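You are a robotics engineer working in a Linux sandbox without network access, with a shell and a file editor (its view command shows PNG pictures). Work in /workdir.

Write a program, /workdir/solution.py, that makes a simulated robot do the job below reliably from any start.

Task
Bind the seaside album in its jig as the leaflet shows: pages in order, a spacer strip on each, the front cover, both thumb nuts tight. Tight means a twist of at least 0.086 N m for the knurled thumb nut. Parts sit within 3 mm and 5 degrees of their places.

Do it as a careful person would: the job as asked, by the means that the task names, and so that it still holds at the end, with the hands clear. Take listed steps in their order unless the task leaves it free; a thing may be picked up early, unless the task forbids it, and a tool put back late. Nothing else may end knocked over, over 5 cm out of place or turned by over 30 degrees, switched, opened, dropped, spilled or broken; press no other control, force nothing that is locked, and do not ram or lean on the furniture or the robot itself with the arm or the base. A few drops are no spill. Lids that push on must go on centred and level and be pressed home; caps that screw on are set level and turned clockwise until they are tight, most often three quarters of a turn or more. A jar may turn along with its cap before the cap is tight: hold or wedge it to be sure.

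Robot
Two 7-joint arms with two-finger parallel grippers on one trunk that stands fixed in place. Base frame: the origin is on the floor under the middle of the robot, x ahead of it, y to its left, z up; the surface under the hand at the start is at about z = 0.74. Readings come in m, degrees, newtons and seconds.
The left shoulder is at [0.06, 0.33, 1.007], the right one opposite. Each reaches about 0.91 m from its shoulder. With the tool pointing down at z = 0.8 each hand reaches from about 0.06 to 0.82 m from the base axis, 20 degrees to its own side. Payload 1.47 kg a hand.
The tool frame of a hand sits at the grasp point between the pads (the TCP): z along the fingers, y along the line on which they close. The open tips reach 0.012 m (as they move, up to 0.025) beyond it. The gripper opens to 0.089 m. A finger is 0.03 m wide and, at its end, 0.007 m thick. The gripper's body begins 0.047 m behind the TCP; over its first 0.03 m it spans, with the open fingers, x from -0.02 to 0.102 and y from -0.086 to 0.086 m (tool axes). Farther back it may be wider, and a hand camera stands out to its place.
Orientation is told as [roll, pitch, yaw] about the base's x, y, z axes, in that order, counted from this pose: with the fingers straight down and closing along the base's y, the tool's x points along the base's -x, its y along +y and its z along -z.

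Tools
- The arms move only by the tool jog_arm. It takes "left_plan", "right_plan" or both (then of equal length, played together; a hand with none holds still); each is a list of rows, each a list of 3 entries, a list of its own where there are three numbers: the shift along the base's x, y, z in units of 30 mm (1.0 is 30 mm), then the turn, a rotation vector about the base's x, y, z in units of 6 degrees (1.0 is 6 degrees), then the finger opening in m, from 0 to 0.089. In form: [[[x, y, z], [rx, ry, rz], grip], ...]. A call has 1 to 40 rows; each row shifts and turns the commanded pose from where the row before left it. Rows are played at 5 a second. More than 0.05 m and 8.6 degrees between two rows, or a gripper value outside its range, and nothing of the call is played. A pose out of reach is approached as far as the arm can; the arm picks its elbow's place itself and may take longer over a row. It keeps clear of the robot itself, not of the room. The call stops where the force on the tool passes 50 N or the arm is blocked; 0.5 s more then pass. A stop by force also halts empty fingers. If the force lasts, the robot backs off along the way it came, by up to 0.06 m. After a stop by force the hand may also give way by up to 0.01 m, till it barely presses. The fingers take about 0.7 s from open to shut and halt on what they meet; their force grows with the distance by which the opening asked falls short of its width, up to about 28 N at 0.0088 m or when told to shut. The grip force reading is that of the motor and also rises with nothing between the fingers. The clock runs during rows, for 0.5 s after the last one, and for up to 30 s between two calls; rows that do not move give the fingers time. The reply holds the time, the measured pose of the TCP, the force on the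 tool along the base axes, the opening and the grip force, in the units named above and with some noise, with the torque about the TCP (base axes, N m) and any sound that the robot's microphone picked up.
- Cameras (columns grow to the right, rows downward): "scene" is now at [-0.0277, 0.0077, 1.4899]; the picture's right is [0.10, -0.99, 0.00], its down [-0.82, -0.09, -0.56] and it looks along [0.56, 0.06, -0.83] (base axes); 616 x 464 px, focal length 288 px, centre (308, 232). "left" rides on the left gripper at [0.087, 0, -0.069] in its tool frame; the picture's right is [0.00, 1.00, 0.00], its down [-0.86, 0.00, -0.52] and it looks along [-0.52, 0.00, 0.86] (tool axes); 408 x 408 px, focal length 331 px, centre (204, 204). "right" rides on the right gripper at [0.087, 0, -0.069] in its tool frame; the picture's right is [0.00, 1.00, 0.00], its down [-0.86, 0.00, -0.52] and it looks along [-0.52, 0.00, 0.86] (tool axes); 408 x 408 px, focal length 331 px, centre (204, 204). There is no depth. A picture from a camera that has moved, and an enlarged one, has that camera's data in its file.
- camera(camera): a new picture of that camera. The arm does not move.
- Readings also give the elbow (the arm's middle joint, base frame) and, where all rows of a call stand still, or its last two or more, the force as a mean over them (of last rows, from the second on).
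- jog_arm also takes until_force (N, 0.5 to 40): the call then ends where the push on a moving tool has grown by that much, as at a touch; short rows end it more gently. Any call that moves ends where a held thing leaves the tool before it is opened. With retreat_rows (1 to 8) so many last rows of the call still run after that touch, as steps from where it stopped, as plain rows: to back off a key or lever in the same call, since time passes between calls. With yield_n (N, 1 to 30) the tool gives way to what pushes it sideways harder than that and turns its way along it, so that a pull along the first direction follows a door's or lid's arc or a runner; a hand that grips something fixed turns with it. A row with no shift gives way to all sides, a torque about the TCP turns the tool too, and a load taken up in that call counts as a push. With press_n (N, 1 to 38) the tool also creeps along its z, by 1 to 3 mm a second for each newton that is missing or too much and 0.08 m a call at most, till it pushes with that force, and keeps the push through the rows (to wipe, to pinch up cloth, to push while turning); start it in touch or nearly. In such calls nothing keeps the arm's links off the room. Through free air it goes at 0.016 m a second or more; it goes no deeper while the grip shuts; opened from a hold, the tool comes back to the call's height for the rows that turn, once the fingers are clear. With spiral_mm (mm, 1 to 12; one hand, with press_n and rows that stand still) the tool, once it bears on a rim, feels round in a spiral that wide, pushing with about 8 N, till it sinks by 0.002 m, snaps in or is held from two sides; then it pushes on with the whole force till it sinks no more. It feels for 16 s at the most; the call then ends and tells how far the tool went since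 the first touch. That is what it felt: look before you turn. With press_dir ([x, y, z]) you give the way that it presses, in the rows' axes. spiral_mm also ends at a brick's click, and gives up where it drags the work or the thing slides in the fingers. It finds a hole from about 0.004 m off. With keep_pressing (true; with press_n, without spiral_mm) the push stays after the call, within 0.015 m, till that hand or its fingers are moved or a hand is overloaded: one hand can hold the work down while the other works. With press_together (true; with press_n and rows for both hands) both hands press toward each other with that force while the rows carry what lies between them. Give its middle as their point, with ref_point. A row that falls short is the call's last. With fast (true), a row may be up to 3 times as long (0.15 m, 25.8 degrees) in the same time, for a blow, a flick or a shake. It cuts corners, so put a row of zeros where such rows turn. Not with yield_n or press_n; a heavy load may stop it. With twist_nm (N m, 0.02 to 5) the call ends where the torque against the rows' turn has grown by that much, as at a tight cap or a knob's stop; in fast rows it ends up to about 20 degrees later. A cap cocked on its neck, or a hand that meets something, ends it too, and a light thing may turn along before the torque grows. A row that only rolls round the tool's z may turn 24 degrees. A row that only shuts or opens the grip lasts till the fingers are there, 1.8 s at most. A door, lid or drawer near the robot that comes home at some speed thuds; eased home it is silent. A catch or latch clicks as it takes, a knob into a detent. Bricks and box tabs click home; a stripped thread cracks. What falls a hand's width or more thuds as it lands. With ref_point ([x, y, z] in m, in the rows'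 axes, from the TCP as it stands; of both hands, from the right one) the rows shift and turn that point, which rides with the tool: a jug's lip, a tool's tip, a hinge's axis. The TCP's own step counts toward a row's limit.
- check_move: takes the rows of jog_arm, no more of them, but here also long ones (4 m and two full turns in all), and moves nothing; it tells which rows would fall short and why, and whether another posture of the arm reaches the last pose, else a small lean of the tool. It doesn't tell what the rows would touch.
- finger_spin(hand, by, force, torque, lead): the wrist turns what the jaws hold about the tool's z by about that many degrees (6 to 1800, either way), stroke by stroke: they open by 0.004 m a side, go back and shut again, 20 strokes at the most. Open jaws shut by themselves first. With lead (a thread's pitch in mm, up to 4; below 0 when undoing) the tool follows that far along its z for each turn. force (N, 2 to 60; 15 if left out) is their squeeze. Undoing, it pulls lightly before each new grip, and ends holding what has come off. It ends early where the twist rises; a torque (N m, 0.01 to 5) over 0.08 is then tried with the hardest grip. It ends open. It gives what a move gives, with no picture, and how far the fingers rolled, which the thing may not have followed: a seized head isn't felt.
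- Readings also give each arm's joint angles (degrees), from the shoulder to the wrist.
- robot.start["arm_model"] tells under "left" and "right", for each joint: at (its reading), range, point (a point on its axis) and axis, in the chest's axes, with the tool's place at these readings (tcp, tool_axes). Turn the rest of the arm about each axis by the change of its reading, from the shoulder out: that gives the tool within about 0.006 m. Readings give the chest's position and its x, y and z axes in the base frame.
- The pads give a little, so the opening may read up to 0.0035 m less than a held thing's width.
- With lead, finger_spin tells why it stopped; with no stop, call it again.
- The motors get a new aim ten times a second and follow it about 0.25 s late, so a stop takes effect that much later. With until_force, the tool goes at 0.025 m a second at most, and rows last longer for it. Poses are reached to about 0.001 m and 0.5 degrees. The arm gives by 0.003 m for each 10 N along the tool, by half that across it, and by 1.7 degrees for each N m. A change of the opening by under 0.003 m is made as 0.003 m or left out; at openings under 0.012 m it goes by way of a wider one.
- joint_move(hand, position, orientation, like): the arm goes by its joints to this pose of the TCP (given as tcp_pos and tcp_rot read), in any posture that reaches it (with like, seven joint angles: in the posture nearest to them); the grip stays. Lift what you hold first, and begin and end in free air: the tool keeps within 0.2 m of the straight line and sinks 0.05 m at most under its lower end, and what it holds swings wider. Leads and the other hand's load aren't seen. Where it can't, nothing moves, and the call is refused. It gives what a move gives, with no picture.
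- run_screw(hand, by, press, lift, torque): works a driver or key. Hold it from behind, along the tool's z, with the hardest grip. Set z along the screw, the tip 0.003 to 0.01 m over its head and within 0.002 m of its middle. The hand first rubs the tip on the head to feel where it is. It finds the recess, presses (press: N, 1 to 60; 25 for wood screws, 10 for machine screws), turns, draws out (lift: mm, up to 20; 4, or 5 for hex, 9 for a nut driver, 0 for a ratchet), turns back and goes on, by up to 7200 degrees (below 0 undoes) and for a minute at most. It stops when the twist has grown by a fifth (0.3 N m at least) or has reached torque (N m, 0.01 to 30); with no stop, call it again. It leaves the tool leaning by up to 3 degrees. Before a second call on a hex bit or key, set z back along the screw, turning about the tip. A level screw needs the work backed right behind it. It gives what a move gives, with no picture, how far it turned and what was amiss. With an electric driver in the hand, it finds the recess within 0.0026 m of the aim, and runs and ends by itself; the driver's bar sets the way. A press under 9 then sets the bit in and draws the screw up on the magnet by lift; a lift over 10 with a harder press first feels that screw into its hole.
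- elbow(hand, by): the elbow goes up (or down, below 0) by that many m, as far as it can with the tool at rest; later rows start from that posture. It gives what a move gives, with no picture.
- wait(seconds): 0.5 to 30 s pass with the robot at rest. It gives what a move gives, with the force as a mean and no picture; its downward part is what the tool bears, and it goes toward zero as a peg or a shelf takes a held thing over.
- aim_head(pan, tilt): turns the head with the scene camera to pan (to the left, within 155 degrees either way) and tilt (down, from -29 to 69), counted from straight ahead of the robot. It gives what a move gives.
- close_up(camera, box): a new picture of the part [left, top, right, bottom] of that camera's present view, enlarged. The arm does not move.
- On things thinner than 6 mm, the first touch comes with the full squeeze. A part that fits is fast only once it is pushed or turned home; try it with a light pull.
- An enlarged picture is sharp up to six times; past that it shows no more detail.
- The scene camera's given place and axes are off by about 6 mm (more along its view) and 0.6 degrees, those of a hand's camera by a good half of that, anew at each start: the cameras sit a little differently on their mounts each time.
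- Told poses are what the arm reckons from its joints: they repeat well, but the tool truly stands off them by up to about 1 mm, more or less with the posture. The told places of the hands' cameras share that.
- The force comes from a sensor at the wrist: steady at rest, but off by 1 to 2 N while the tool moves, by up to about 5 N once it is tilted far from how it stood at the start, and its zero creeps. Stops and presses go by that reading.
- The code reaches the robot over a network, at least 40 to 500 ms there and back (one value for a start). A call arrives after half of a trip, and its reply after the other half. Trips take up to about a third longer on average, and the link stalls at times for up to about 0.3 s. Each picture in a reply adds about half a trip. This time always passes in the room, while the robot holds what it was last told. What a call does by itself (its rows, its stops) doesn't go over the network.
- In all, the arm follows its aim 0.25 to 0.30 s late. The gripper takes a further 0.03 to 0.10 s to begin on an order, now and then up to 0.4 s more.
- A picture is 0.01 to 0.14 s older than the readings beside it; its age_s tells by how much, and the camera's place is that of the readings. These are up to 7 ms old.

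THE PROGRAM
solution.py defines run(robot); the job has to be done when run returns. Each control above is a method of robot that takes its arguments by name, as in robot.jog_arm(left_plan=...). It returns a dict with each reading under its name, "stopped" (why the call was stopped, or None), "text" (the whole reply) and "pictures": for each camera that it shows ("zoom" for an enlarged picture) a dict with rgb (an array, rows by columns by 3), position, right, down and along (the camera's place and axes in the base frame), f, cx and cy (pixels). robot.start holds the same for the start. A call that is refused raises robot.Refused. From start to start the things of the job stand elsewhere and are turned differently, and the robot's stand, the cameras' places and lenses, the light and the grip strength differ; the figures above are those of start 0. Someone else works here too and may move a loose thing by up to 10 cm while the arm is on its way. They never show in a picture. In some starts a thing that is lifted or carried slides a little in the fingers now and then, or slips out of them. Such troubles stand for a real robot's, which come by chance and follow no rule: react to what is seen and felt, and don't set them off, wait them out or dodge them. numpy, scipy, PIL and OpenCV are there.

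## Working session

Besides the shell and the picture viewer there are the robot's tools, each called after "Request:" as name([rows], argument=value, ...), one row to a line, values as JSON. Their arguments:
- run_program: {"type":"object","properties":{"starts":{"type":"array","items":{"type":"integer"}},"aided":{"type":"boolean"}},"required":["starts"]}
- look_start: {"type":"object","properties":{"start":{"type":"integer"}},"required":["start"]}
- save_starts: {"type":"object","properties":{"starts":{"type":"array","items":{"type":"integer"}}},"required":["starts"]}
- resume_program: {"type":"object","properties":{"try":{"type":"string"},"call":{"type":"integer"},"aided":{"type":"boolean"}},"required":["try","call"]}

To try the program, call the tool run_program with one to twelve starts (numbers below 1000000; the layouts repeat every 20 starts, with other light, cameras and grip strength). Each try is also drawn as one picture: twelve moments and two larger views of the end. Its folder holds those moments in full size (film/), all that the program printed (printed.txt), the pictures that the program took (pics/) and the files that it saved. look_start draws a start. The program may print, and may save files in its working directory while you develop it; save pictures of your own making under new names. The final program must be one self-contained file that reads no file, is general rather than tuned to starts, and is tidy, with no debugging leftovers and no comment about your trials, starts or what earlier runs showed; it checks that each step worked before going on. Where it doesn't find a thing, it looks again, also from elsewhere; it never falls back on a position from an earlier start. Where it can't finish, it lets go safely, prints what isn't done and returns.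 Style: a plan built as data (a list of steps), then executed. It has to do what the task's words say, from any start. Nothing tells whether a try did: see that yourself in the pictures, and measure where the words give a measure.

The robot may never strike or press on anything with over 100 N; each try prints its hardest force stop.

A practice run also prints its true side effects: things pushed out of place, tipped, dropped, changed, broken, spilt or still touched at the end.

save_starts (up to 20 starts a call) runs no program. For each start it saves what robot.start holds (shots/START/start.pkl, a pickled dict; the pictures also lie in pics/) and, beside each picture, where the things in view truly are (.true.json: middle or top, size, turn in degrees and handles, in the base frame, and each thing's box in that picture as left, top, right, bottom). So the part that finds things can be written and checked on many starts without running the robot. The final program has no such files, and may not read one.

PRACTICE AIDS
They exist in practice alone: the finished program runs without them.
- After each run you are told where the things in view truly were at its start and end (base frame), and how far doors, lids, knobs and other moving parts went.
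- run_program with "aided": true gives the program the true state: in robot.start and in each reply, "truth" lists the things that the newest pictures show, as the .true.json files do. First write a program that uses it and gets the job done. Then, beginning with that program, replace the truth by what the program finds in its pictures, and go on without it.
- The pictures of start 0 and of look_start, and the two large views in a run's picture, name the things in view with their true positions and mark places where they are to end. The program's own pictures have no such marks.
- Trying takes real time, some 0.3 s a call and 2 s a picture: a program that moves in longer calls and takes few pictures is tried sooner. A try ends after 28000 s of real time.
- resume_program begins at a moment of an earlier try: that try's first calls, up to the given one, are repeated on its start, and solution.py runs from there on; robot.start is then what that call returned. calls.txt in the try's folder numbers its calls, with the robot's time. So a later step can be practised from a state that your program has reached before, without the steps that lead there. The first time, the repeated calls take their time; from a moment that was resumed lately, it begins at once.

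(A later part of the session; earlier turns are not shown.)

```bash
cd /workdir/dev; cat p5_job.py
```

```text
# ---------------------------------------------------------------------------------------------
# The job

NEAR, FAR = 0, 1
CARD_TILT, THREADED, SEATED = rot("x", -13), -0.008, 0.0013
NEAR_VIEW, HIGH_VIEW = 0.17, 0.33
CARD_LIFT, SMALL_SLIDE = 0.27, 0.012
STRIP_SQUEEZE, NUT_SQUEEZE = STRIP_WIDTH - 0.004, NUT_WIDTH - 0.006
SURE_TWIST, AMPLE_TWIST = 1.2 * TIGHT, 1.5 * TIGHT

# Shifts of a view for a second and third look, and of a card that rests on a post.
OTHER_VIEWS = [(0, 0, 0), (0.02, 0.02, 0.01), (-0.02, 0.02, 0.02)]
NUDGES = np.array([(0, 0, 0), (-1, 0, 0), (1, 0, 0), (0, -1, 0), (0, 1, 0)]) / 1000

# Where on the board to look for loose parts: where they belong, then all round.
STRIP_PLACES = [(0, 0.13), (0, 0.27), (0.08, 0.27), (0, 0.4), (-0.12, 0.27), (-0.12, 0.1)]
NUT_PLACES = [(-0.08, 0.15), (-0.08, 0.3), (0.03, 0.1), (0.03, 0.3), (-0.16, 0.1), (-0.16, 0.3)]


def card_grip(card):
    """The tool's pose in a card's frame: the pads reach in from its side, as deep as they can."""
    axes = rot("z", -24) @ np.array([[-1, 0, 0], [0, 0, 1], [0, 1, 0]])
    along = 0.091 - card.length / 2 - POST_OFFSET
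    return pose((-card.width / 2 - 0.004, along, (card.photo_thickness - card.thickness) / 2), axes)


def above(frame, height, ahead=0.0):
    """The left hand's working pose over a frame: fingers down, camera on the far side."""
    return frame @ hand_down((ahead, 0, height), 180)


STRIP_GRIP = above(np.eye(4), fingertip(STRIP_WIDTH) - STRIP_THICKNESS - 0.004)
RAILS, GAP = pose((0.02, 0.14, STRIP_TOP)), pose((0, 0.102, MAT))


class Binder:
    def __init__(self, robot):
        self.robot, self.room, readings = robot, Room(), dict(robot.start)
        self.left = Arm(robot, "left", readings, self.room)
        self.right = Arm(robot, "right", readings, self.room)
        self.left.other, self.right.other = self.right, self.left
        centres = ball_centres(self.right.shoulder, self.right.posture[None])[0]
        self.room.wall_y = self.known_free_y = (centres[:, 1] - BALL_RADIUS).min()
        self.jig = self.posts = self.wall_offset = self.order = None
        self.posts_found = self.calibrated = self.rack_is_known = False
        self.slots, self.slot_of = None, {}
        self.top, self.gaps = None, {}
        self.nuts, self.twists = {NEAR: None, FAR: None}, {NEAR: 0, FAR: 0}

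    def set_posts(self, posts):
        self.posts = posts
        self.jig = posts @ pose((0, -POST_OFFSET, -POST_HEIGHT))
        self.room.wall_y = min(self.jig[1, 3] + self.wall_offset, self.known_free_y)
        self.room.boxes = [(self.jig, (-0.066, -0.085, -0.04), (0.066, 0.085, 0.035)),
                           (self.jig, (-0.066, -0.32, -0.04), (0.066, -0.12, 0.13)),
                           (self.jig, (0.16, -0.3, -0.04), (0.37, 0.3, 0.235))]

    def recover(self):
        for arm in (self.right, self.left):
            arm.retreat()

    def park_right_hand(self):
        place = self.jig @ pose((-0.05, -0.46, 0.27), rot("y", -24) @ TOOL_DOWN)
        if length(difference(self.right.pose, place)[0]) > 0.03:
            self.right.reach(place)

    def park_hands(self):
        self.recover()
        self.park_right_hand()
        self.left.glide(self.jig @ hand_down((-0.06, 0.36, 0.2), 180))

    def hands_are_clear(self):
        return all(not arm.holds and length(arm.pose[:3, 3] - self.jig[:3, 3]) > 0.3
                   for arm in (self.left, self.right))

    # Looking and touching

    def scene_pictures(self):
        """Pictures from the head: as it stands, then turned to either side."""
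        for pan in (None, 0, 20, -20):
            if pan is not None:
                self.robot.aim_head(pan=pan, tilt=50)
            yield Picture(self.robot.camera(camera="scene")["pictures"]["scene"])

    def search(self, view, find, onward=()):
        """What `find` sees with the left hand at a pose, else from beside it."""
        for aside in OTHER_VIEWS:
            self.left.glide(shifted(view, aside), onward=onward)
            found = find()
            if found:
                return found
        return None

    def look_down(self, place):
        """A wide picture of the board round a place of the jig's frame."""
        spot = self.jig @ pose((*place, 0))
        view = above(spot, 0.185, 0.025)
        self.left.grip(FULLY_OPEN)
        try:
            self.left.glide(view, onward=[above(spot, 0.03), above(self.posts, 0.04)])
        except Trouble:
            self.left.glide(view)
        return self.left.look()

    def search_board(self, places, find, what):
        """The loose part that is nearest to the posts, in the first view that shows one."""
        for place in places:
            try:
                parts = find(self.look_down(place), self.jig @ pose((*place, 0)))
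            except Trouble:
                continue
            if parts:
                return min(parts, key=lambda part: length(part[:3, 3] - self.posts[:3, 3]))
        raise Trouble(f"no {what} is in sight")

    def touch(self, surface, doubt, rub_above=np.inf):
        """How much too high a surface lies, felt with the shut fingers, which then go back.

        What lies higher than `rub_above` is first rubbed, so that it slips down.
        """
        left, level = self.left, above(surface, fingertip(0))
        left.grip(0)
        left.hand_over(FULLY_OPEN, left.aim)
        left.move(shifted(level, (0, 0, doubt)))
        touched = left.feel(shifted(level, (0, 0, -doubt)))
        if touched and left.pose[2, 3] - level[2, 3] > rub_above:
            print("! rubbing", left.pose[2, 3] - level[2, 3])
            left.spiral()
        excess = left.pose[2, 3] - level[2, 3]
        left.move(shifted(left.aim, (0, 0, doubt - excess)), *left.way_out)
        left.retreat()
        if not touched:
            raise Trouble("the fingers do not feel what was seen")
        return excess

    def see_tips(self, reach, slack):
        """A picture of the posts and the places of their tips in it, or None."""
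        picture = self.left.look(apply(self.posts, PAIR), reach + 0.006)
        half = (SPACING / 2 + reach, reach)
        for pair in find_pairs(picture, self.posts, half, TIP_RADIUS, slack):
            if (pair[1] - pair[0]) @ self.posts[:3, 0] > 0.85 * SPACING:
                return picture, pair
        return None

    def measure_posts(self, height=NEAR_VIEW):
        """Takes the posts' place anew and gives the picture that shows them."""
        seen = self.search(self.watching(height),
                           lambda: self.see_tips(0.005, 0.001) or self.see_tips(0.03, 0.001))
        if not seen:
            raise Trouble("the posts' tips do not show")
        print("posts", (apply(np.linalg.inv(self.posts), seen[1]) - PAIR)[:, :2].ravel() * 1000)
        self.set_posts(pair_frame(seen[1]))
        return seen[0]

    def watching(self, height=NEAR_VIEW):
        """The left hand's pose that looks down on the posts from a height."""
        return self.posts @ self.left.viewing((0, 0.035, height), 90, 4)

    # Getting to know the bench

    def find_jig(self):
        for picture in self.scene_pictures():
            jig = find_back_cover(picture)
            if jig is not None:
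                self.wall_offset = find_bench_end(picture, jig) - jig[1, 3]
                return self.set_posts(jig @ pose((0, POST_OFFSET, POST_HEIGHT)))
        self.left.glide(shifted(self.left.pose, (-0.05, 0.12, 0.1)))
        self.right.glide(shifted(self.right.pose, (-0.05, 0, 0.15)))
        raise Trouble("the jig is not in sight")

    def read_leaflet(self):
        self.park_hands()
        corners = [(x, y, 0) for x in (-0.17, 0.17) for y in (-0.27, 0.27)]
        for whole in self.scene_pictures():
            box = whole.box_round(apply(self.jig @ LEAFLET, corners), 0.02)
            zoom = self.robot.close_up(camera="scene", box=box)["pictures"]["zoom"]
            self.order = find_page_order(Picture(zoom), self.jig)
            if self.order:
                return
        self.order = self.search(self.jig @ self.left.viewing((-0.09, 0, 0.35), 0, -54),
                                 lambda: find_page_order(self.left.look(), self.jig))

    def find_posts(self):
        """Finds the posts' tips by sight and their height by a touch on the back cover."""
        seen = self.search(self.watching(), lambda: self.see_tips(0.035, 0.009))
        if not seen:
            raise Trouble("the posts are not in sight")
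        posts = pair_frame(at_true_range(*seen))
        self.set_posts(shifted(posts, (0, 0, self.posts[2, 3] - posts[2, 3])))
        spot = self.jig @ pose((0, 0.04, 0), rot("z", -90))
        self.left.glide(above(spot, 0.1), onward=[above(spot, 0.02)])
        self.set_posts(shifted(self.posts, (0, 0, self.touch(spot, 0.02))))
        self.left.correction = pose((0, 0, posts[2, 3] - self.posts[2, 3]))
        print("face", self.jig[2, 3], self.left.correction[2, 3])
        self.posts_found = True

    def calibrate(self):
        """Fits the left camera's mount and the posts' place to views from several sides."""
        left, sightings = self.left, []
        views = [self.posts @ hand_down((0, 0.055, 0.07), 90), self.watching(),
                 self.posts @ hand_down((-0.025, 0.025, 0.08), 135),
                 self.posts @ left.viewing((0, 0, 0.15), 180),
                 self.posts @ hand_down((-0.035, -0.01, 0.06), 180)]
        for view in views:
            seen = self.search(view, lambda: self.see_tips(0.014, 0.004))
            if seen:
                sightings.append((seen[0].frame, apply(np.linalg.inv(seen[0].frame), seen[1])))

        def unpack(values):
            turn = Rotation.from_rotvec(values[3:6], degrees=True).as_matrix()
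            return (pose(values[:3] / 1000, turn),
                    self.posts @ pose((*values[6:8] / 1000, 0), rot("z", values[8])))

        def misses(values):
            correction, posts = unpack(values)
            rows = [values[:3] / 3.5, values[3:6] / 0.35]
            for frame, seen in sightings:
                true = apply(np.linalg.inv(frame @ correction) @ posts, PAIR)
                rows.append((seen * true[:, 2:] / seen[:, 2:] - true)[:, :2].ravel() / 0.00025)
            return np.concatenate(rows)

        fit = least_squares(misses, np.zeros(9), loss="soft_l1", f_scale=2)
        print("calibration", len(sightings), fit.x, abs(fit.fun[6:]).max() / 4)
        if len(sightings) < 4 or np.median(abs(fit.fun)) > 2:
            raise Trouble("the views of the posts do not agree")
        correction, posts = unpack(fit.x)
        left.correction = left.correction @ correction
        print("correction", left.correction.ravel().tolist())
        self.set_posts(posts)
        self.calibrated = True

    def read_rack(self, cards):
        """Finds the slots, and in which of them each of these cards stands."""
        left = self.left
        self.park_right_hand()
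        ends = apply(self.jig, [(-0.065, -0.11, SLOT_TOP), (-0.065, -0.35, SLOT_TOP)])
        self.slots = self.search(self.jig @ left.viewing((-0.066, -0.23, 0.29), 180),
                                 lambda: find_slots(left.look(ends), self.jig, len(PAGES) + 1))
        if not self.slots:
            raise Trouble("the rack's slots do not show")
        emptied = [number for card, number in self.slot_of.items() if card not in cards]
        filled = {number: slot for number, slot in enumerate(self.slots) if number not in emptied}
        found = self.search(self.jig @ left.viewing((-0.08, -0.05, 0.27), 90, 35),
                            lambda: find_cards(left.look(), filled, cards))
        if not found:
            raise Trouble("the cards are not seen in the rack")
        self.slot_of.update(found)

    # The stack. Its top is known only from the newest look at it.

    def cards_from(self, level):
        return [*self.order, COVER][level:]

    def look_at_stack(self, height):
        self.top = None
        picture = self.measure_posts()
        self.top = find_top_layer(picture, self.posts @ pose((0, 0, height - POST_HEIGHT)))

    def card_is_on(self, level):
        card = self.cards_from(level)[0]
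        self.look_at_stack(LAYER * level + card.thickness)
        is_strip, colour = self.top
        self.rack_is_known = not is_strip and has_colour(colour, card)
        return self.rack_is_known

    def strip_is_on(self, level):
        self.look_at_stack(LAYER * (level + 1))
        return self.top[0]

    def seat_layer(self, height):
        """Feels whether the top layer hangs on the posts, and rubs it down to its height if so."""
        depth = POST_HEIGHT - height
        spot = self.posts @ pose((0, 0, -depth))
        self.left.glide(above(self.posts, 0.06), onward=[above(spot, 0.02)])
        self.gaps[height] = self.touch(spot, depth + 0.005, rub_above=SEATED)
        print("gap", self.gaps[height])

    def layer_is_down(self, height):
        return self.gaps.get(height, np.inf) < SEATED

    # Pages and cover

    def card_at(self, height):
        """A held card's frame with its holes over the posts, so high above their tips."""
        return self.posts @ pose((0, 0, height), CARD_TILT)

    def add_card(self, level):
        """Takes a card from the rack, high enough for it to slide unharmed, and threads it."""
        right, card = self.right, self.cards_from(level)[0]
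        if not self.rack_is_known:
            self.read_rack(self.cards_from(level))
        self.rack_is_known = False
        self.measure_posts(HIGH_VIEW)
        hold = card_grip(card)
        standing = self.slots[self.slot_of[card]] @ pose(
            (0, card.thickness / 2, card.length / 2 - POST_OFFSET), rot("x", -90))
        grasp = standing @ hold
        before, lifted = grasp @ pose((0, 0, -0.04)), shifted(grasp, (0, 0, CARD_LIFT))
        arrival = self.card_at(0.16) @ pose((0, -0.015, 0)) @ hold
        # The fingers leave level, straight away from the far post, so as not to swing the card.
        aside = shifted(self.card_at(THREADED) @ hold, self.posts[:3, :3] @ (-0.032, -0.018, 0))
        right.glide(shifted(before, (0, 0, 0.1)),
                    onward=[before, grasp, lifted, arrival, self.card_at(0.016) @ hold, aside])
        right.enter(grasp, 0.04, 0.018)
        # A card does not find its slot again; for a new grip it is stood on the mat beside it.
        resting = shifted(standing, (self.slots[0] - self.slots[1])[:3, 3] / 2)
        for tries_left in reversed(range(4)):
            try:
                self.bring_card(hold, arrival, resting)
                break
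            except Trouble as trouble:
                if not (tries_left and right.holds and right.trail):
                    raise
                print(f"{card.name}: {trouble}; gripping it anew")
                right.set_down()
                right.check_hold()
                right.grip(0.009)
                right.feel(resting @ hold, 4, 0.004)
                self.measure_posts(HIGH_VIEW)
< truncated lines 322-344 >
...               right.move(self.card_at(height) @ hold, step=0.005)
                hold = self.measure_card(hold)
            right.settle(shifted(self.card_at(0.005) @ hold, nudge))
            goal = shifted(self.card_at(THREADED) @ hold, nudge)
            # Once the holes are round the tapered tips, a firmer push lets these centre the card.
            if right.feel(goal) and right.pose[2, 3] - goal[2, 3] < 0.0045:
                print("! firmer", right.pose[2, 3] - goal[2, 3])
                right.feel(goal, 5)
            right.check_hold()
            if right.pose[2, 3] - goal[2, 3] < 0.0015:
                return
        raise Trouble("the card does not go on the posts")

    def measure_card(self, hold):
        """The right hand's pose in the frame of its card, from the card's holes."""
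        expected = self.right.pose @ np.linalg.inv(hold)
        for slide, reach in ((0, 0.02), (0.02, 0.045), (0.07, 0.045)):
            plane = expected @ pose((0, slide, 0))
            picture = self.left.look(apply(plane, PAIR), reach)
            pairs = find_pairs(picture, plane, (SPACING / 2 + reach, reach), HOLE_RADIUS, 0.004)
            if pairs:
                seen = pair_frame(at_true_range(picture, pairs[0]), expected[:3, 2])
                print("card", *difference(expected, seen), "to posts", *difference(self.posts, seen))
                return np.linalg.inv(seen) @ self.right.pose
        raise Trouble("the card's holes do not show")

    # Spacer strips and nuts

    def lower_on(self, place, hold, hover, deepest, enough):
        """Lowers what the left hand holds on to a place, feeling round where it sticks.

        The heights are those of the part's frame above the place.
        """
        left = self.left

        def is_down():
            left.check_hold()
            print("lowered", (left.pose @ np.linalg.inv(hold))[:3, 3] - place[:3, 3], deepest, enough)
            return (left.pose @ np.linalg.inv(hold))[2, 3] - place[2, 3] < enough

        left.settle(place @ pose((0, 0, hover)) @ hold)
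        if not left.feel(place @ pose((0, 0, deepest)) @ hold, 3.5):
            raise Trouble("the part meets nothing")
        for _ in range(3):
            if is_down():
                return
            left.spiral()
        if not is_down():
            raise Trouble("the part does not go on the posts")

    def loose_strips(self, picture, spot):
        def is_threaded(strip):
            shift, _ = difference(self.posts, strip)
            return length(shift[:2]) < 0.004 and shift[2] < -0.006

        return [strip for height in (STRIP_TOP, ALBUM_TOP) for strip in
                find_strips(picture, spot @ pose((0, 0, height)), (0.15, 0.17), 0.01, 0.7)
                if not is_threaded(strip)]

    def find_strip(self):
        """The frame of the loose strip that is nearest to the posts, from a close look."""
        rough = self.search_board(STRIP_PLACES, self.loose_strips, "spacer strip")

        def look():
            picture = self.left.look(apply(rough, PAIR), 0.02)
            return find_strips(picture, rough, (0.055, 0.02), 0.004, 0.6)

        strips = self.search(above(rough, 0.08), look, onward=[
            rough @ STRIP_GRIP, above(rough, 0.09), above(self.posts, 0.01)])
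        if not strips:
            raise Trouble("the spacer strip is no longer where it was")
        print("strip at", rough[:3, 3], strips[0][:3, 3], heading(strips[0][:3, 0]))
        return strips[0]

    def lies_on_rails(self, strip):
        (ahead, aside, up), turn = difference(RAILS, np.linalg.inv(self.jig) @ strip)
        return abs(ahead) < 0.012 and aside > -0.02 and abs(up) < 0.003 and abs(turn[2]) < 20

    def clears_jig(self, pinch):
        """Whether the fingers have room beside the jig's wall to pinch a strip at this place."""
        corners = [(x, y, 0) for x in (-0.015, 0.015) for y in (-0.028, 0, 0.028)]
        places = apply(np.linalg.inv(self.jig) @ pinch, corners)
        return places[0, 2] > -0.006 or (abs(places[:, :2]) > JIG_HALF).any(1).all()

    def return_strip(self, strip):
        """Lays a stray strip back on the rails, pinching it wherever the fingers get round it."""
        left = self.left
        pinches = [strip @ pose((side * along, 0, 0))
                   for along in (0.01, 0.04, 0.058, 0.062) for side in (1, -1)]
        for pinch in filter(self.clears_jig, pinches):
            try:
                left.enter(pinch @ STRIP_GRIP, 0.06, 0.03, slack=0.0065)
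                taken_at = left.lift(STRIP_SQUEEZE, self.posts[2, 3] + 0.02 - strip[2, 3])
                left.trail[0] = self.jig @ RAILS @ np.linalg.inv(strip) @ taken_at
                return
            except Trouble as trouble:
                print(f"a stray strip: {trouble}")
            finally:
                left.retreat()
        # In the gap before the rails there is no room for the fingers, till an end sticks out.
        self.shove((-0.1, 0.11), (-0.036, 0.11), 90)

    def shove(self, start, end, yaw):
        """Moves the shut fingers, flat side ahead, along the mat between two places."""
        left = self.left
        start, end = (self.jig @ hand_down((*place, MAT + fingertip(0)), yaw)
                      for place in (start, end))
        left.grip(0)
        left.glide(shifted(start, (0, 0, 0.08)), onward=[start, end])
        left.hand_over(0.003, left.aim)
        left.move(shifted(start, (0, 0, 0.025)))
        left.feel(shifted(start, (0, 0, -0.003)), 2, 0.0015)
        stroke = difference(start, end)[0]
        left.feel(shifted(left.aim, stroke), 4, 0.004)
        left.move(shifted(left.aim, -0.05 * stroke), shifted(left.aim, (0, 0, 0.08)))
        left.way_out = []

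    def add_strip(self, level):
        left = self.left
        is_bare, self.top = self.top and not self.top[0], None
        if shows_brown(self.look_down(STRIP_PLACES[0]), self.jig @ GAP, (0.03, 0.01)):
            print("a strip has fallen before the rails: laying it flat")
            self.shove((0.005, 0.15), (0.005, 0.126), 180)
        strip = self.find_strip()
        if not self.lies_on_rails(strip):
            return self.return_strip(strip)
        if not is_bare:
            raise Trouble("the page is not seen to be bare")
        left.enter(strip @ STRIP_GRIP, 0.012, 0.034)
        hold = np.linalg.inv(strip) @ left.lift(STRIP_SQUEEZE, 0.02)
        rails = self.jig @ RAILS
        left.carry(rails @ pose((0, 0, 0.02)) @ hold, rails @ pose((0, 0, 0.068)) @ hold,
                   self.posts @ pose((0, 0, 0.018)) @ hold)
        expected = left.pose @ np.linalg.inv(hold)
        picture = left.look(apply(expected, PAIR), 0.02)
        pairs = find_pairs(picture, expected, (0.055, 0.005), HOLE_RADIUS, 0.005, 0.4)
        if not pairs:
            raise Trouble("the strip's holes do not show")
        seen = pair_frame(pairs[0], expected[:3, 2])
        print("strip", *difference(expected, seen), length(pairs[0][0] - pairs[0][1]))
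        seat = LAYER * (level + 1) - POST_HEIGHT
        hold = np.linalg.inv(seen) @ left.pose
        self.lower_on(self.posts, hold, 0.006, seat - 0.001, seat + 0.007)
        left.move(shifted(left.aim, (0, 0, 0.0015)), step=0.002)
        left.hand_over(0.026, shifted(left.aim, (0, 0, 0.02)), shifted(left.aim, (0, 0, 0.07)))
        left.retreat()
        left.grip(FULLY_OPEN)

    def floor_at(self, point):
        """The height, in the jig's frame, of what lies under a point: cover, mat or bench."""
        place = apply(np.linalg.inv(self.jig), point)[:2]
        if np.all(abs(place) < (COVER.width / 2, COVER.length / 2)):
            return ALBUM_TOP
        return MAT if np.all(abs(place - MAT_MIDDLE) < MAT_HALF) else -JIG_HEIGHT

    def loose_nuts(self, picture, spot):
        tips = apply(self.posts, PAIR)
        return [nut for floor in (MAT, ALBUM_TOP, -JIG_HEIGHT)
                for nut in find_nuts(picture, spot @ pose((0, 0, floor + NUT_HEIGHT)), (0.13, 0.15))
                if self.floor_at(nut[:3, 3]) == floor
                and np.linalg.norm((tips - nut[:3, 3])[:, :2], axis=1).min() > 0.012]

    def set_nut(self, side):
        """Fetches a nut and sets it on a post; it stays in the fingers."""
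        left, post = self.left, self.posts @ pose(PAIR[side])
        rough = self.search_board(NUT_PLACES, self.loose_nuts, "nut")
        hold = above(np.eye(4), fingertip(NUT_WIDTH) - 0.01)
        nuts = self.search(above(rough, 0.07),
                           lambda: find_nuts(left.look(rough[:3, 3], 0.025), rough, (0.015, 0.015)),
                           onward=[rough @ hold, above(rough, 0.1), above(post, 0.02)])
        if not nuts:
            raise Trouble("the nut is no longer where it was")
        print("nut at", rough[:3, 3], nuts[0][:3, 3])
        left.enter(nuts[0] @ hold, 0.015, 0.04)
        hold = np.linalg.inv(nuts[0]) @ left.lift(NUT_SQUEEZE, post[2, 3] + 0.04 - rough[2, 3])
        left.carry(post @ pose((0, 0, NUT_HEIGHT + 0.018)) @ hold)
        expected = left.pose @ np.linalg.inv(hold)
        picture = left.look([expected[:3, 3], post[:3, 3]], 0.015)
        nuts = find_nuts(picture, expected, (0.012, 0.003), 0.5)
        tips, _ = find_circles(picture, post, (0.003, 0.003), TIP_RADIUS, 0.55)
        if not nuts:
            raise Trouble("the nut does not show in the fingers")
        print("nut", (nuts[0][:3, 3] - expected[:3, 3]) * 1000, "post", (tips - post[:3, 3]) * 1000)
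        if len(tips):
            post = pose(tips[0], post[:3, :3])
        self.lower_on(post, np.linalg.inv(nuts[0]) @ left.pose, NUT_HEIGHT + 0.003,
                      NUT_HEIGHT - 0.008, NUT_HEIGHT - 0.003)
        left.hand_over(0.034, shifted(left.aim, (0, 0, 0.06)))

    def nut_is_down(self, side):
        """Finds the nut on a post by sight and touch, and tells whether it sits on the cover."""
        left, self.nuts[side] = self.left, None
        seated = self.posts @ pose(PAIR[side] + (0, 0, ALBUM_TOP + NUT_HEIGHT - POST_HEIGHT))

        def look():
            picture = left.look(seated[:3, 3], 0.025)
            return picture if find_nuts(picture, seated, (0.008, 0.004), 0.5) else None

        picture = self.search(above(seated, 0.06, -0.02), look, onward=[above(seated, 0.01)])
        if not picture:
            return False
        excess = self.touch(seated, 0.012)
        nuts = find_nuts(picture, shifted(seated, (0, 0, excess)), (0.008, 0.004), 0.5)
        self.nuts[side] = nuts[0] if nuts else seated
        print("nut excess", excess, (self.nuts[side][:3, 3] - seated[:3, 3]) * 1000)
        return abs(excess) < 0.002

    def go_round_nut(self, side):
        nut = self.nuts[side]
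        grasp = above(nut, fingertip(NUT_WIDTH) - 0.009)
        self.left.glide(above(nut, 0.06), onward=[grasp])
        self.left.enter(grasp, 0.015, 0.034)
        self.left.settle(grasp)

    def screw_nut(self, side):
        left = self.left
        if self.nuts[side] is None:
            self.set_nut(side)
        else:
            self.go_round_nut(side)
        wrist = left.posture[6]
        for _ in range(3):
            if left.call("finger_spin", hand="left", by=1080, lead=NUT_PITCH_MM,
                         torque=AMPLE_TWIST)["stopped"]:
                break
        left.opening = left.release_opening
        left.move(shifted(left.aim, (0, 0, 0.05)))
        left.way_out = []
        unwind = np.degrees(wrist - left.posture[6])
        left.move(*[left.aim @ pose(axes=rot("z", unwind * part)) for part in (0.5, 1)])
        left.grip(FULLY_OPEN)

    def tighten(self, side):
        """Turns a nut on in small steps and notes the twist that it is felt to bear."""
        left = self.left
        if not self.nut_is_down(side):
            raise Trouble("the nut does not sit on the cover")
        self.go_round_nut(side)
        idle = []
        for _ in range(5):
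            left.call("wait", seconds=0.5)
            idle.append(left.twist)
        left.grip(0)
        left.check_hold()
        felt = [0]
        while len(felt) < 14 and self.twists[side] < AMPLE_TWIST:
            if left.play([left.aim @ pose(axes=rot("z", 5))], 0.02, 0):
                break
            felt.append(left.twist - np.mean(idle))
            self.twists[side] = max(self.twists[side], np.mean(felt[-2:]))
        print("! twist", np.round(idle, 2), np.round(felt, 2), round(self.twists[side], 3))
        left.retreat()

    def is_tight(self, side):
        return self.twists[side] > SURE_TWIST


# ---------------------------------------------------------------------------------------------
# The plan

TRIES = 8


@dataclass(frozen=True)
class Step:
    name: str
    do: Callable
    worked: Callable


def make_plan(job):
    plan = [Step("finding the jig", job.find_jig, lambda: job.jig is not None),
            Step("reading the leaflet", job.read_leaflet, lambda: job.order),
            Step("finding the posts", job.find_posts, lambda: job.posts_found),
            Step("calibrating the hand camera", job.calibrate, lambda: job.calibrated)]

    def add(name, do, worked, which):
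        plan.append(Step(name, partial(do, which), partial(worked, which)))

    def add_layer(name, do, worked, level, height):
        add(name, do, worked, level)
        add(f"seating {name}", job.seat_layer, job.layer_is_down, height)

    for level, page in enumerate(PAGES):
        top = LAYER * level + page.thickness
        add_layer(f"page {level + 1}", job.add_card, job.card_is_on, level, top)
        add_layer(f"strip {level + 1}", job.add_strip, job.strip_is_on, level, top + STRIP_THICKNESS)
    add_layer("the front cover", job.add_card, job.card_is_on, len(PAGES), ALBUM_TOP)
    for side, name in ((FAR, "far"), (NEAR, "near")):
        add(f"screwing on the {name} nut", job.screw_nut, job.nut_is_down, side)
    for side, name in ((FAR, "far"), (NEAR, "near")):
        add(f"tightening the {name} nut", job.tighten, job.is_tight, side)
    return plan + [Step("taking the hands away", job.park_hands, job.hands_are_clear)]


def run(robot):
    job = Binder(robot)
    plan = make_plan(job)

    def guarded(name, action):
        """The action's result, or None after telling its trouble."""
        try:
            return action()
        except (Trouble, robot.Refused) as trouble:
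            print(f"{name}: {trouble}")
            return None

    for number, step in enumerate(plan):
        for _ in range(TRIES):
            print("==", step.name)
            guarded(step.name, step.do)
            guarded(step.name, job.recover)
            if guarded(step.name, step.worked):
                break
        else:
            if job.jig is not None:
                guarded("giving up", job.park_hands)
            print("Not done:", ", ".join(step.name for step in plan[number:]))
            return
    print("The album is bound; its nuts bore twists of",
          " and ".join(f"{twist:.3f}" for twist in job.twists.values()), "N m.")
```

```bash
cd /workdir/dev; sed -n 315,350p p5_job.py; cat h_dropstrip.py; cat devhook.py; cat lg.sh; ls ../runs | tail -8
```

```text
                    raise
                print(f"{card.name}: {trouble}; gripping it anew")
                right.set_down()
                right.check_hold()
                right.grip(0.009)
                right.feel(resting @ hold, 4, 0.004)
                self.measure_posts(HIGH_VIEW)
        right.hand_over(0.015, aside, shifted(aside, (0, 0, 0.1)), shifted(grasp, (0, 0, 0.18)))
        right.retreat()

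    def bring_card(self, hold, arrival, resting):
        """Lifts the card between the fingers on to the posts, watching how it lies in them."""
        right, held = self.right, hold
        right.lift(0, CARD_LIFT)
        right.trail[0] = resting @ hold
        right.carry(arrival)
        for height in (0.04, 0.016):
            held = self.measure_card(held)
            right.trail[0] = resting @ held
            if length(difference(held, hold)[0]) > SMALL_SLIDE:
                raise Trouble("it has slid in the fingers")
            right.carry(self.card_at(height) @ held)
        self.thread_card(held)

    def thread_card(self, hold):
        """Steers the held card's holes over the posts by sight and lowers it on them."""
        right = self.right
        for nudge in NUDGES:
            for height in (0.016, 0.008):
                right.move(self.card_at(height) @ hold, step=0.005)
                hold = self.measure_card(hold)
            right.settle(shifted(self.card_at(0.005) @ hold, nudge))
            goal = shifted(self.card_at(THREADED) @ hold, nudge)
            # Once the holes are round the tapered tips, a firmer push lets these centre the card.
            if right.feel(goal) and right.pose[2, 3] - goal[2, 3] < 0.0045:
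                print("! firmer", right.pose[2, 3] - goal[2, 3])

_carry=Arm.carry; _done=set(); _step=['']
_p3=print
def print(*a,**k):
    if a[0]=='==': _step[0]=a[1]
    _p3(*a,**k)
def _c2(s,*poses):
    if s.side=='left' and _step[0].startswith('strip') and _step[0] not in _done and len(poses)==3:
        _done.add(_step[0]); k=int(_step[0][-1])-1
        seed=int(abs(s.robot.start['left_tcp_pos'][0])*1e4)
        f=float(np.random.default_rng(seed).permutation(FRACS)[k])
        _carry(s,*poses[:2])
        mid=pose(poses[1][:3,3]*(1-f)+poses[2][:3,3]*f,poses[2][:3,:3])
        s.move(mid); o=s.opening; s.grip(.03); s.grip(o)
        print('! dropped',_step[0],'at y',round(140-74*f))
        poses=poses[2:]
    _carry(s,*poses)
Arm.carry=_c2
FRACS=[.5,.62,.75,.95,1.0]
LAST='seating strip 4'

# ---- development hooks
import json as _json, time as _time
from PIL import Image as _Image
np.set_printoptions(precision=4,suppress=True,linewidth=220)
_lf=open('log.txt','w')
_print=print
def _lp(*a): _print(*a,file=_lf,flush=True)
def print(*a,**k):
    if ': ' in str(a[0]) or str(a[0]).startswith(('The album','Not done','cpu','!')): _print(*a,**k)
    _lp('>>',*a)
class _Log:
    def __init__(s,robot):
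        s._r=robot; s.start=robot.start; s.Refused=robot.Refused; s.n=0; s.last=dict(robot.start); s.tag=''
    def __getattr__(s,name):
        f=getattr(s._r,name)
        def g(**kw):
            s.n+=1
            try: r=f(**kw)
            except s.Refused as e:
                _lp(s.n,name,'REFUSED',e); raise
            if name in('camera','close_up'):
                pic=list(r['pictures'].values())[0]
                d={k:(v.tolist() if isinstance(v,np.ndarray) else v) for k,v in pic.items() if k!='rgb'}
                d['state']={k:v for k,v in s.last.items() if k.startswith(('left','right'))}; d['truth']=r.get('truth'); d['camera']=kw['camera']
                nm=f"p{s.n:03d}"; _Image.fromarray(pic['rgb']).save(nm+'.png'); _json.dump(d,open(nm+'.json','w'))
                _lp(s.n,name,kw.get('camera'),kw.get('box',''))
            elif name=='check_move': _lp(s.n,name,r['text'])
            else:
                s.last.update(r)
                h=kw.get('hand') or ('right' if 'right_plan' in kw else 'left')
                q=np.array(r[h+'_joint angles']); q[3]=180-q[3]
                if h=='left': q[::2]*=-1
                extra=[l for l in r['text'].split('\n') if not l.startswith(('left','right','time','chest','head','stops so','hardest','stopped'))]
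                opt={k:v for k,v in kw.items() if k not in('hand','position','orientation','like','left_plan','right_plan')}
                lk=''
                if 'like' in kw:
                    w=np.array(kw['like']); w[3]=180-w[3]
                    if h=='left': w[::2]*=-1
                    lk=f' dq={abs(w-q).max():.0f}'
                _lp(f"{s.n} {name[:5]} {h[0]} t={r['time']} p={r[h+'_tcp_pos']} r={r[h+'_tcp_rot']} F={r[h+'_wrist_force']} T={r[h+'_ft_torque']} w={r[h+'_gripper_width']} g={r[h+'_grasp_force']} q={q.round().astype(int).tolist()}{lk}",opt or '',('STOP '+str(r['stopped']).replace('the force on the tool changed by as much as was asked; the commanded pose now lies on the row\'s line, as far along as the tool got','touch')) if r['stopped'] else '',extra or '')
            return r
        return g
_run=run
def run(robot):
    t=_time.process_time()
    try: _run(_Log(robot))
    finally: print('cpu',round(_time.process_time()-t,1))
import pickle as _pickle, base64 as _b64
_JOB=[]
_KEYS='jig posts wall_offset known_free_y posts_found calibrated rack_is_known slots top gaps nuts twists'.split()
_CARDS={c.name:c for c in [*PAGES,COVER]}
_init=Binder.__init__
def _binit(s,robot):
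    st=globals().get('STATE')
    if st:
        st=_pickle.loads(_b64.b64decode(st)); s0=dict(robot.start)
        s0['pictures']={k:robot.camera(camera=k)['pictures'][k] for k in ('left','right')}
        s0.setdefault('arm_model',{'left':{'point':[[.06,.33,0]]},'right':{'point':[[.06,-.33,0]]}}); robot.start=s0
    _init(s,robot); _JOB.append(s)
    if st:
        for k in _KEYS: setattr(s,k,st[k])
        s.order=[_CARDS[n] for n in st['order']]; s.slot_of={_CARDS[n]:v for n,v in st['slot_of'].items()}
        s.left.correction=st['correction']; s.left.mount=st['mount']; s.set_posts(s.posts)
        s.left.opening,s.right.opening=st['openings']
Binder.__init__=_binit
_print2=print
def print(*a,**k):
    if a[0]=='==' and _JOB and _JOB[0].order:
        j=_JOB[0]; st={k:getattr(j,k) for k in _KEYS}
        st.update(order=[c.name for c in j.order],slot_of={c.name:v for c,v in j.slot_of.items()},correction=j.left.correction,mount=j.left.mount,step=a[1],openings=(j.left.opening,j.right.opening))
        _pickle.dump(st,open(f's{j.robot.n:03d}.pkl','wb')); a=(*a,j.robot.n)
    _print2(*a,**k)
_plan=make_plan
def make_plan(job):
    plan=_plan(job); names=[s.name for s in plan]
    a=names.index(globals().get('FIRST',names[0])); b=names.index(globals().get('LAST',names[-1]))
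    return plan[a:b+1]
#!/bin/bash
# lg.sh dir from to
awk -v a=$2 -v b=$3 '{ if ($1+0>0) n=$1+0; if (n>=a && n<=b) print }' /workdir/runs/$1/log.txt | sed -E 's/ q=\[[^]]*\]//; s/, /,/g; s/stopped in row/row/; s/the commanded pose is now the measured one//' | cut -c1-${4:-230}
042_start4005
042_start4010
043_start4010
044_start4010
045_start4005
045_start4010
046_start4005
046_start4010
```

```bash
cd /workdir/dev; cat p3_pic.py p4_find.py
```

```text
# ---------------------------------------------------------------------------------------------
# Pictures


EDGE = 4.0


class Picture:
    def __init__(self, data, correction=np.eye(4)):
        self.rgb = np.asarray(data["rgb"], np.float32)
        self.size = np.array(self.rgb.shape[1::-1])
        self.focal, self.centre = data["f"], np.array([data["cx"], data["cy"]])
        axes = np.column_stack([data["right"], data["down"], data["along"]])
        self.frame = pose(data["position"], Rotation.from_matrix(axes).as_matrix()) @ correction

    @property
    def eye(self):
        return self.frame[:3, 3]

    def project(self, points):
        local = apply(np.linalg.inv(self.frame), points)
        return self.centre + self.focal * local[..., :2] / np.maximum(local[..., 2:], 1e-3)

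    def shows(self, points):
        pixels = self.project(points)
        return np.all((pixels > 1) & (pixels < self.size - 1), axis=-1)

    def sample(self, points):
        """The colours at a two-dimensional array of points."""
        pixels = (self.project(points) - 0.5).astype(np.float32)
        return cv2.remap(self.rgb, pixels, None, cv2.INTER_CUBIC,
                         borderMode=cv2.BORDER_REPLICATE).clip(0, 255)

    def box_round(self, points, margin):
        """The box, of the picture's own shape, that shows these points with a margin."""
        points = np.atleast_2d(points)
        pixels = self.project(points)
        pad = self.focal * margin / length(points.mean(0) - self.eye)
        part = np.clip(((np.ptp(pixels, axis=0) + 2 * pad) / self.size).max(), 1 / 6, 0.95)
        span = self.size * part
        corner = np.clip((pixels.min(0) + pixels.max(0) - span) / 2, 0, self.size - span)
        return [int(value) for value in (*corner, *(corner.astype(int) + span))]


class Patch:
    """A rectangle round the origin of a plane, as a picture shows it, on a square grid."""

    def __init__(self, picture, plane, half, pitch):
        x, y = np.mgrid[-half[0]:half[0]:pitch, -half[1]:half[1]:pitch]
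        self.pitch = pitch
        self.local = np.dstack([x, y, np.zeros_like(x)])
        self.points = apply(plane, self.local)
        self.seen = picture.shows(self.points)
        self.rgb = picture.sample(self.points)

    def blur(self, values, sigma):
        return cv2.GaussianBlur(np.float32(values), (0, 0), sigma / self.pitch)

    def rings(self, radius):
        """For each point, how well colour edges run round it at this radius (1 at best)."""
        smooth = self.blur(self.rgb, 0.8 * self.pitch)
        along, across = np.gradient(smooth, axis=(0, 1))
        xx, yy, xy = (along * along).sum(2), (across * across).sum(2), (along * across).sum(2)
        norm = xx + yy + EDGE ** 2
        reach = int(radius / self.pitch) + 4
        x, y = np.mgrid[-reach:reach + 1, -reach:reach + 1]
        ring = np.exp(-0.5 * (np.hypot(x, y) - radius / self.pitch) ** 2)
        ring, angle = ring / ring.sum(), 2 * np.arctan2(y, x)
        return self.seen * (cv2.filter2D((xx - yy) / norm, -1, ring * np.cos(angle))
                            + cv2.filter2D(2 * xy / norm, -1, ring * np.sin(angle)))

    def peaks(self, score, apart, least):
        """The places and heights of the peaks of a score, the highest first."""
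        tops = score == ndimage.maximum_filter(score, int(apart / self.pitch) | 1)
        rows, columns = np.nonzero((tops & (score > least))[1:-1, 1:-1])
        rows, columns = rows + 1, columns + 1
        heights, places = score[rows, columns], self.points[rows, columns]
        for down, right in ((1, 0), (0, 1)):
            before, after = score[rows - down, columns - right], score[rows + down, columns + right]
            part = (after - before) / (4 * heights - 2 * before - 2 * after + 1e-9)
            places = places + np.outer(part, self.points[down, right] - self.points[0, 0])
        order = np.argsort(-heights)[:60]
        return places[order], heights[order]


def shares(rgb):
    """The shares of red, green and blue in each colour."""
    return np.moveaxis(rgb / (rgb.sum(-1, keepdims=True) + 20), -1, 0)


def hue_and_saturation(rgb):
    hsv = cv2.cvtColor(np.float32(rgb).reshape(-1, 1, 3), cv2.COLOR_RGB2HSV).reshape(np.shape(rgb))
    return hsv[..., 0], hsv[..., 1]


def hue_gap(first, second):
    return abs((first - second + 180) % 360 - 180)


def find_back_cover(picture):
    """The jig's frame, roughly: a blue rectangle with green mat before it. None if unseen."""
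    patch = Patch(picture, pose((0.55, 0, BENCH_Z + JIG_HEIGHT)), (0.4, 0.5), 0.002)
    red, green, blue = shares(patch.rgb * 150 / picture.rgb.mean((0, 1)))
    for least in (0.08, 0.06, 0.04):
        is_blue = patch.seen & (blue - np.maximum(red, green) > least)
        is_mat = (green - red > 0.04) & ~is_blue
        cover = ndimage.uniform_filter(np.float32(is_blue), (60, 79))
        before = np.roll(ndimage.uniform_filter(np.float32(is_mat), (30, 120)), 62, axis=0)
        score = cover * before
        if score.max() < 0.5:
            continue
        labels = ndimage.label(ndimage.binary_opening(is_blue, iterations=2))[0]
        peak = patch.local.reshape(-1, 3)[score.argmax()]
        near = np.linalg.norm(patch.local - peak, axis=2) < 0.11
        blob = near & (labels == np.bincount(labels[near & (labels > 0)]).argmax())
        middle, sides, angle = cv2.minAreaRect(np.float32(patch.points[blob, :2]))
        if np.allclose(sorted(sides), (COVER.width, COVER.length), atol=0.02):
            return pose((*middle, BENCH_Z + JIG_HEIGHT), rot("z", (angle + 45) % 90 - 45))
    return None


def find_bench_end(picture, jig):
    """How far to the right the bench's wood is seen to go; the wall stands no nearer."""
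    patch = Patch(picture, pose(jig[:3, 3] + (0.08, -0.7, -JIG_HEIGHT)), (0.25, 0.35), 0.004)
    red, _, blue = shares(patch.rgb)
    warmth = patch.blur(red - blue, 0.003)
    beside_mat = np.percentile(warmth[:, -20:], 85)
    is_wood = (patch.seen & (warmth > 0.75 * beside_mat)).mean(0) > 0.1
    end = np.nonzero(~ndimage.binary_dilation(is_wood, iterations=2))[0].max(initial=0)
    return patch.points[0, end, 1] + 0.025


LEAFLET = pose((0.26, 0, 0.095), rot("y", -54))


def find_page_order(picture, jig):
    """The pages in the order in which the leaflet's drawings show their colours, or None."""
    patch = Patch(picture, jig @ LEAFLET, (0.2, 0.3), 0.001)
    paper = np.median(patch.rgb[100:-100, 150:-150], axis=(0, 1))
    hue, saturation = hue_and_saturation(patch.blur(patch.rgb / paper, 0.0007))
    labels, _ = ndimage.label(patch.seen & (saturation > 0.17))
    drawings = np.bincount(labels.ravel()) * patch.pitch ** 2 < 0.006
    drawings[np.r_[0, labels[0], labels[-1], labels[:, 0], labels[:, -1]]] = False
    places = {}
    for page in PAGES:
        match = drawings[labels] * saturation * np.exp(-(hue_gap(hue, page.hue) / 12) ** 2)
        found, _ = patch.peaks(patch.blur(match, 0.015), 0.05, 0.02)
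        if not len(found):
            return None
        up, left, _ = apply(np.linalg.inv(jig @ LEAFLET), found[0])
        places[page] = -5 * up - left
    if np.diff(sorted(places.values())).min() < 0.09:
        return None
    return sorted(PAGES, key=places.get)


def find_circles(picture, plane, half, radius, least):
    """The centres and scores of circles that lie in a rectangle of a plane, the clearest first."""
    pixel = length(plane[:3, 3] - picture.eye) / picture.focal
    pitch = np.clip(0.8 * pixel, radius / 25, radius / 8)
    patch = Patch(picture, plane, np.add(half, radius), pitch)
    return patch.peaks(patch.rings(radius), radius, least)


def find_pairs(picture, plane, half, radius, slack, least=0.6):
    """Pairs of circles that are as far apart as the posts, the clearest first."""
    centres, scores = find_circles(picture, plane, half, radius, least)
    pairs = [[a, b] for a, b in combinations(range(len(centres)), 2)
             if abs(length(centres[a] - centres[b]) - SPACING) < slack]
    pairs.sort(key=lambda pair: -scores[pair].sum())
    return [centres[pair][np.argsort(centres[pair] @ plane[:3, 0])] for pair in pairs]


def at_true_range(picture, pair):
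    """A pair of circles, moved along the lines of sight till its spacing is right."""
    return picture.eye + (pair - picture.eye) * SPACING / length(pair[1] - pair[0])


def pair_frame(pair, normal=UP):
    along = (pair[1] - pair[0]) / length(pair[1] - pair[0])
    return pose(pair.mean(0), np.column_stack([along, np.cross(normal, along), normal]))


def colours_at(picture, frame, half):
    """A list of the colours in a small rectangle round a frame's origin."""
    return Patch(picture, frame, half, min(half) / 4).rgb.reshape(-1, 3)


def shows_brown(picture, frame, half):
    """Whether something brown covers a part of this rectangle of the green mat."""
    red, green, _ = colours_at(picture, frame, half).T
    print("brown", np.mean(red > green), np.percentile(red / green, (10, 50, 90)))
    return np.mean(red > green) > 0.1


def find_strips(picture, plane, half, slack, least):
    """The frames of spacer strips that lie near a plane: two holes with plain brown between."""
    strips = []
    for pair in find_pairs(picture, plane, half, HOLE_RADIUS, slack, least):
        strip = pair_frame(at_true_range(picture, pair))
        dark, usual, light = np.percentile(colours_at(picture, strip, (0.027, 0.006)),
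                                           (5, 50, 95), axis=0)
        if usual[0] > usual[2] and (light - dark).sum() < 0.4 * usual.sum():
            strips.append(strip)
    return strips


def find_nuts(picture, plane, half, least=0.65):
    """The frames of the brass or glinting tops of nuts that stand with their tops in a plane."""
    nuts = []
    for centre in find_circles(picture, plane, half, NUT_TOP_RADIUS, least)[0]:
        nut = pose(centre, plane[:3, :3])
        red, _, blue = np.median(colours_at(picture, nut, (0.005, 0.005)), axis=0)
        if red > min(1.1 * blue, 0.88 * picture.rgb.max()):
            nuts.append(nut)
    return nuts


def find_top_layer(picture, spine):
    """Whether a strip lies uppermost between the posts, and the colour of the card beside it."""
    between = np.median(colours_at(picture, spine, (0.022, 0.005)), axis=0)
    beside = np.median(colours_at(picture, spine @ pose((0, -0.016, 0)), (0.03, 0.003)), axis=0)
    differs = np.ptp(np.log((between + 5) / (beside + 5))) > 0.11
    print("top", between, beside, np.ptp(np.log((between + 5) / (beside + 5))), hue_and_saturation(beside))
    return differs and between[0] > between[2], beside


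def has_colour(rgb, card):
    hue, saturation = hue_and_saturation(rgb)
    return saturation < 0.08 or hue_gap(hue, card.hue) < 35


def find_slots(picture, jig, count):
    """The frames of the rack's evenly spaced slots, from the near ends of their wooden bars."""
    plane = jig @ pose((-SLOT_LENGTH / 2, -0.24, SLOT_TOP))
    patch = Patch(picture, plane, (0.025, 0.14), 0.0004)
    red, green, _ = shares(patch.rgb)
    redness = patch.blur(red - green, 0.0004)
    wood = np.clip((redness - np.median(redness[:25]) - 0.03) / 0.05, 0, 1)
    end = np.gradient(wood[:, 125:-50].mean(1)).argmax()
    rise = np.gradient(wood[end + 3:end + 15].mean(0))
    across, eye = patch.local[0, :, 1], apply(np.linalg.inv(plane), picture.eye)
    # From aside, a bar's foot shows beside its top.
    foot = eye[1] + (across - eye[1]) * eye[2] / (eye[2] + SLOT_TOP - MAT)
    fit = (np.interp(np.minimum(across, foot) - SLOT_WIDTH / 2, across, rise)
           - np.interp(np.maximum(across, foot) + SLOT_WIDTH / 2, across, rise))
    rows = [first - gap * np.arange(count)
            for first in across[across > 0.05] for gap in np.arange(0.035, 0.055, 0.0001)]
    fits = np.interp(rows, across, fit)
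    best = fits.sum(1).argmax()
    print("slots", fits[best], apply(plane, [(patch.local[end, 0, 0] + 0.062, y, 0) for y in rows[best]])[:, :2].T.ravel())
    if fits[best].min() < 0.1:
        return None
    middle = patch.local[end, 0, 0] + SLOT_LENGTH / 2
    return [plane @ pose((middle, y, MAT - SLOT_TOP)) for y in rows[best]]


def find_cards(picture, slots, cards):
    """The slot's number for each card, by the colours of the margins. None if one is amiss."""
    x, z = np.mgrid[-0.052:-0.045:0.001, 0.122:0.138:0.001]
    band = np.dstack([x, np.zeros_like(x), z])
    colours = np.array([np.median(picture.sample(apply(slot, band)), axis=(0, 1))
                        for slot in slots.values()])
    gaps = hue_gap(hue_and_saturation(colours)[0], np.array([[card.hue] for card in cards]))
    _, chosen = linear_sum_assignment(gaps ** 2)
    print("cards", hue_and_saturation(colours), chosen)
    if not all(map(has_colour, colours[chosen], cards)):
        return None
    return {card: list(slots)[index] for card, index in zip(cards, chosen)}
```

```bash
cd /workdir/dev; grep -n "dropped\|==" ../runs/046_start4010/log.txt | head -40; grep -n "dropped\|==" ../runs/046_start4005/log.txt | head -40
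```

```text
1:>> == finding the jig
3:>> == reading the leaflet
8:>> == finding the posts 5
19:>> == calibrating the hand camera 14
32:>> == page 1 24
73:>> == seating page 1 55
84:>> == strip 1 63
106:>> ! dropped strip 1 at y 70
116:>> == strip 1 88
144:>> == strip 1 110
172:>> == strip 1 132
200:>> == strip 1 154
228:>> == strip 1 176
256:>> == strip 1 198
284:>> == strip 1 220
1:>> == finding the jig
3:>> == reading the leaflet
9:>> == finding the posts 6
20:>> == calibrating the hand camera 15
33:>> == page 1 25
81:>> == seating page 1 62
91:>> == strip 1 70
113:>> ! dropped strip 1 at y 103
123:>> == strip 1 95
151:>> == strip 1 117
179:>> == strip 1 139
207:>> == strip 1 161
235:>> == strip 1 183
263:>> == strip 1 205
291:>> == strip 1 227
```

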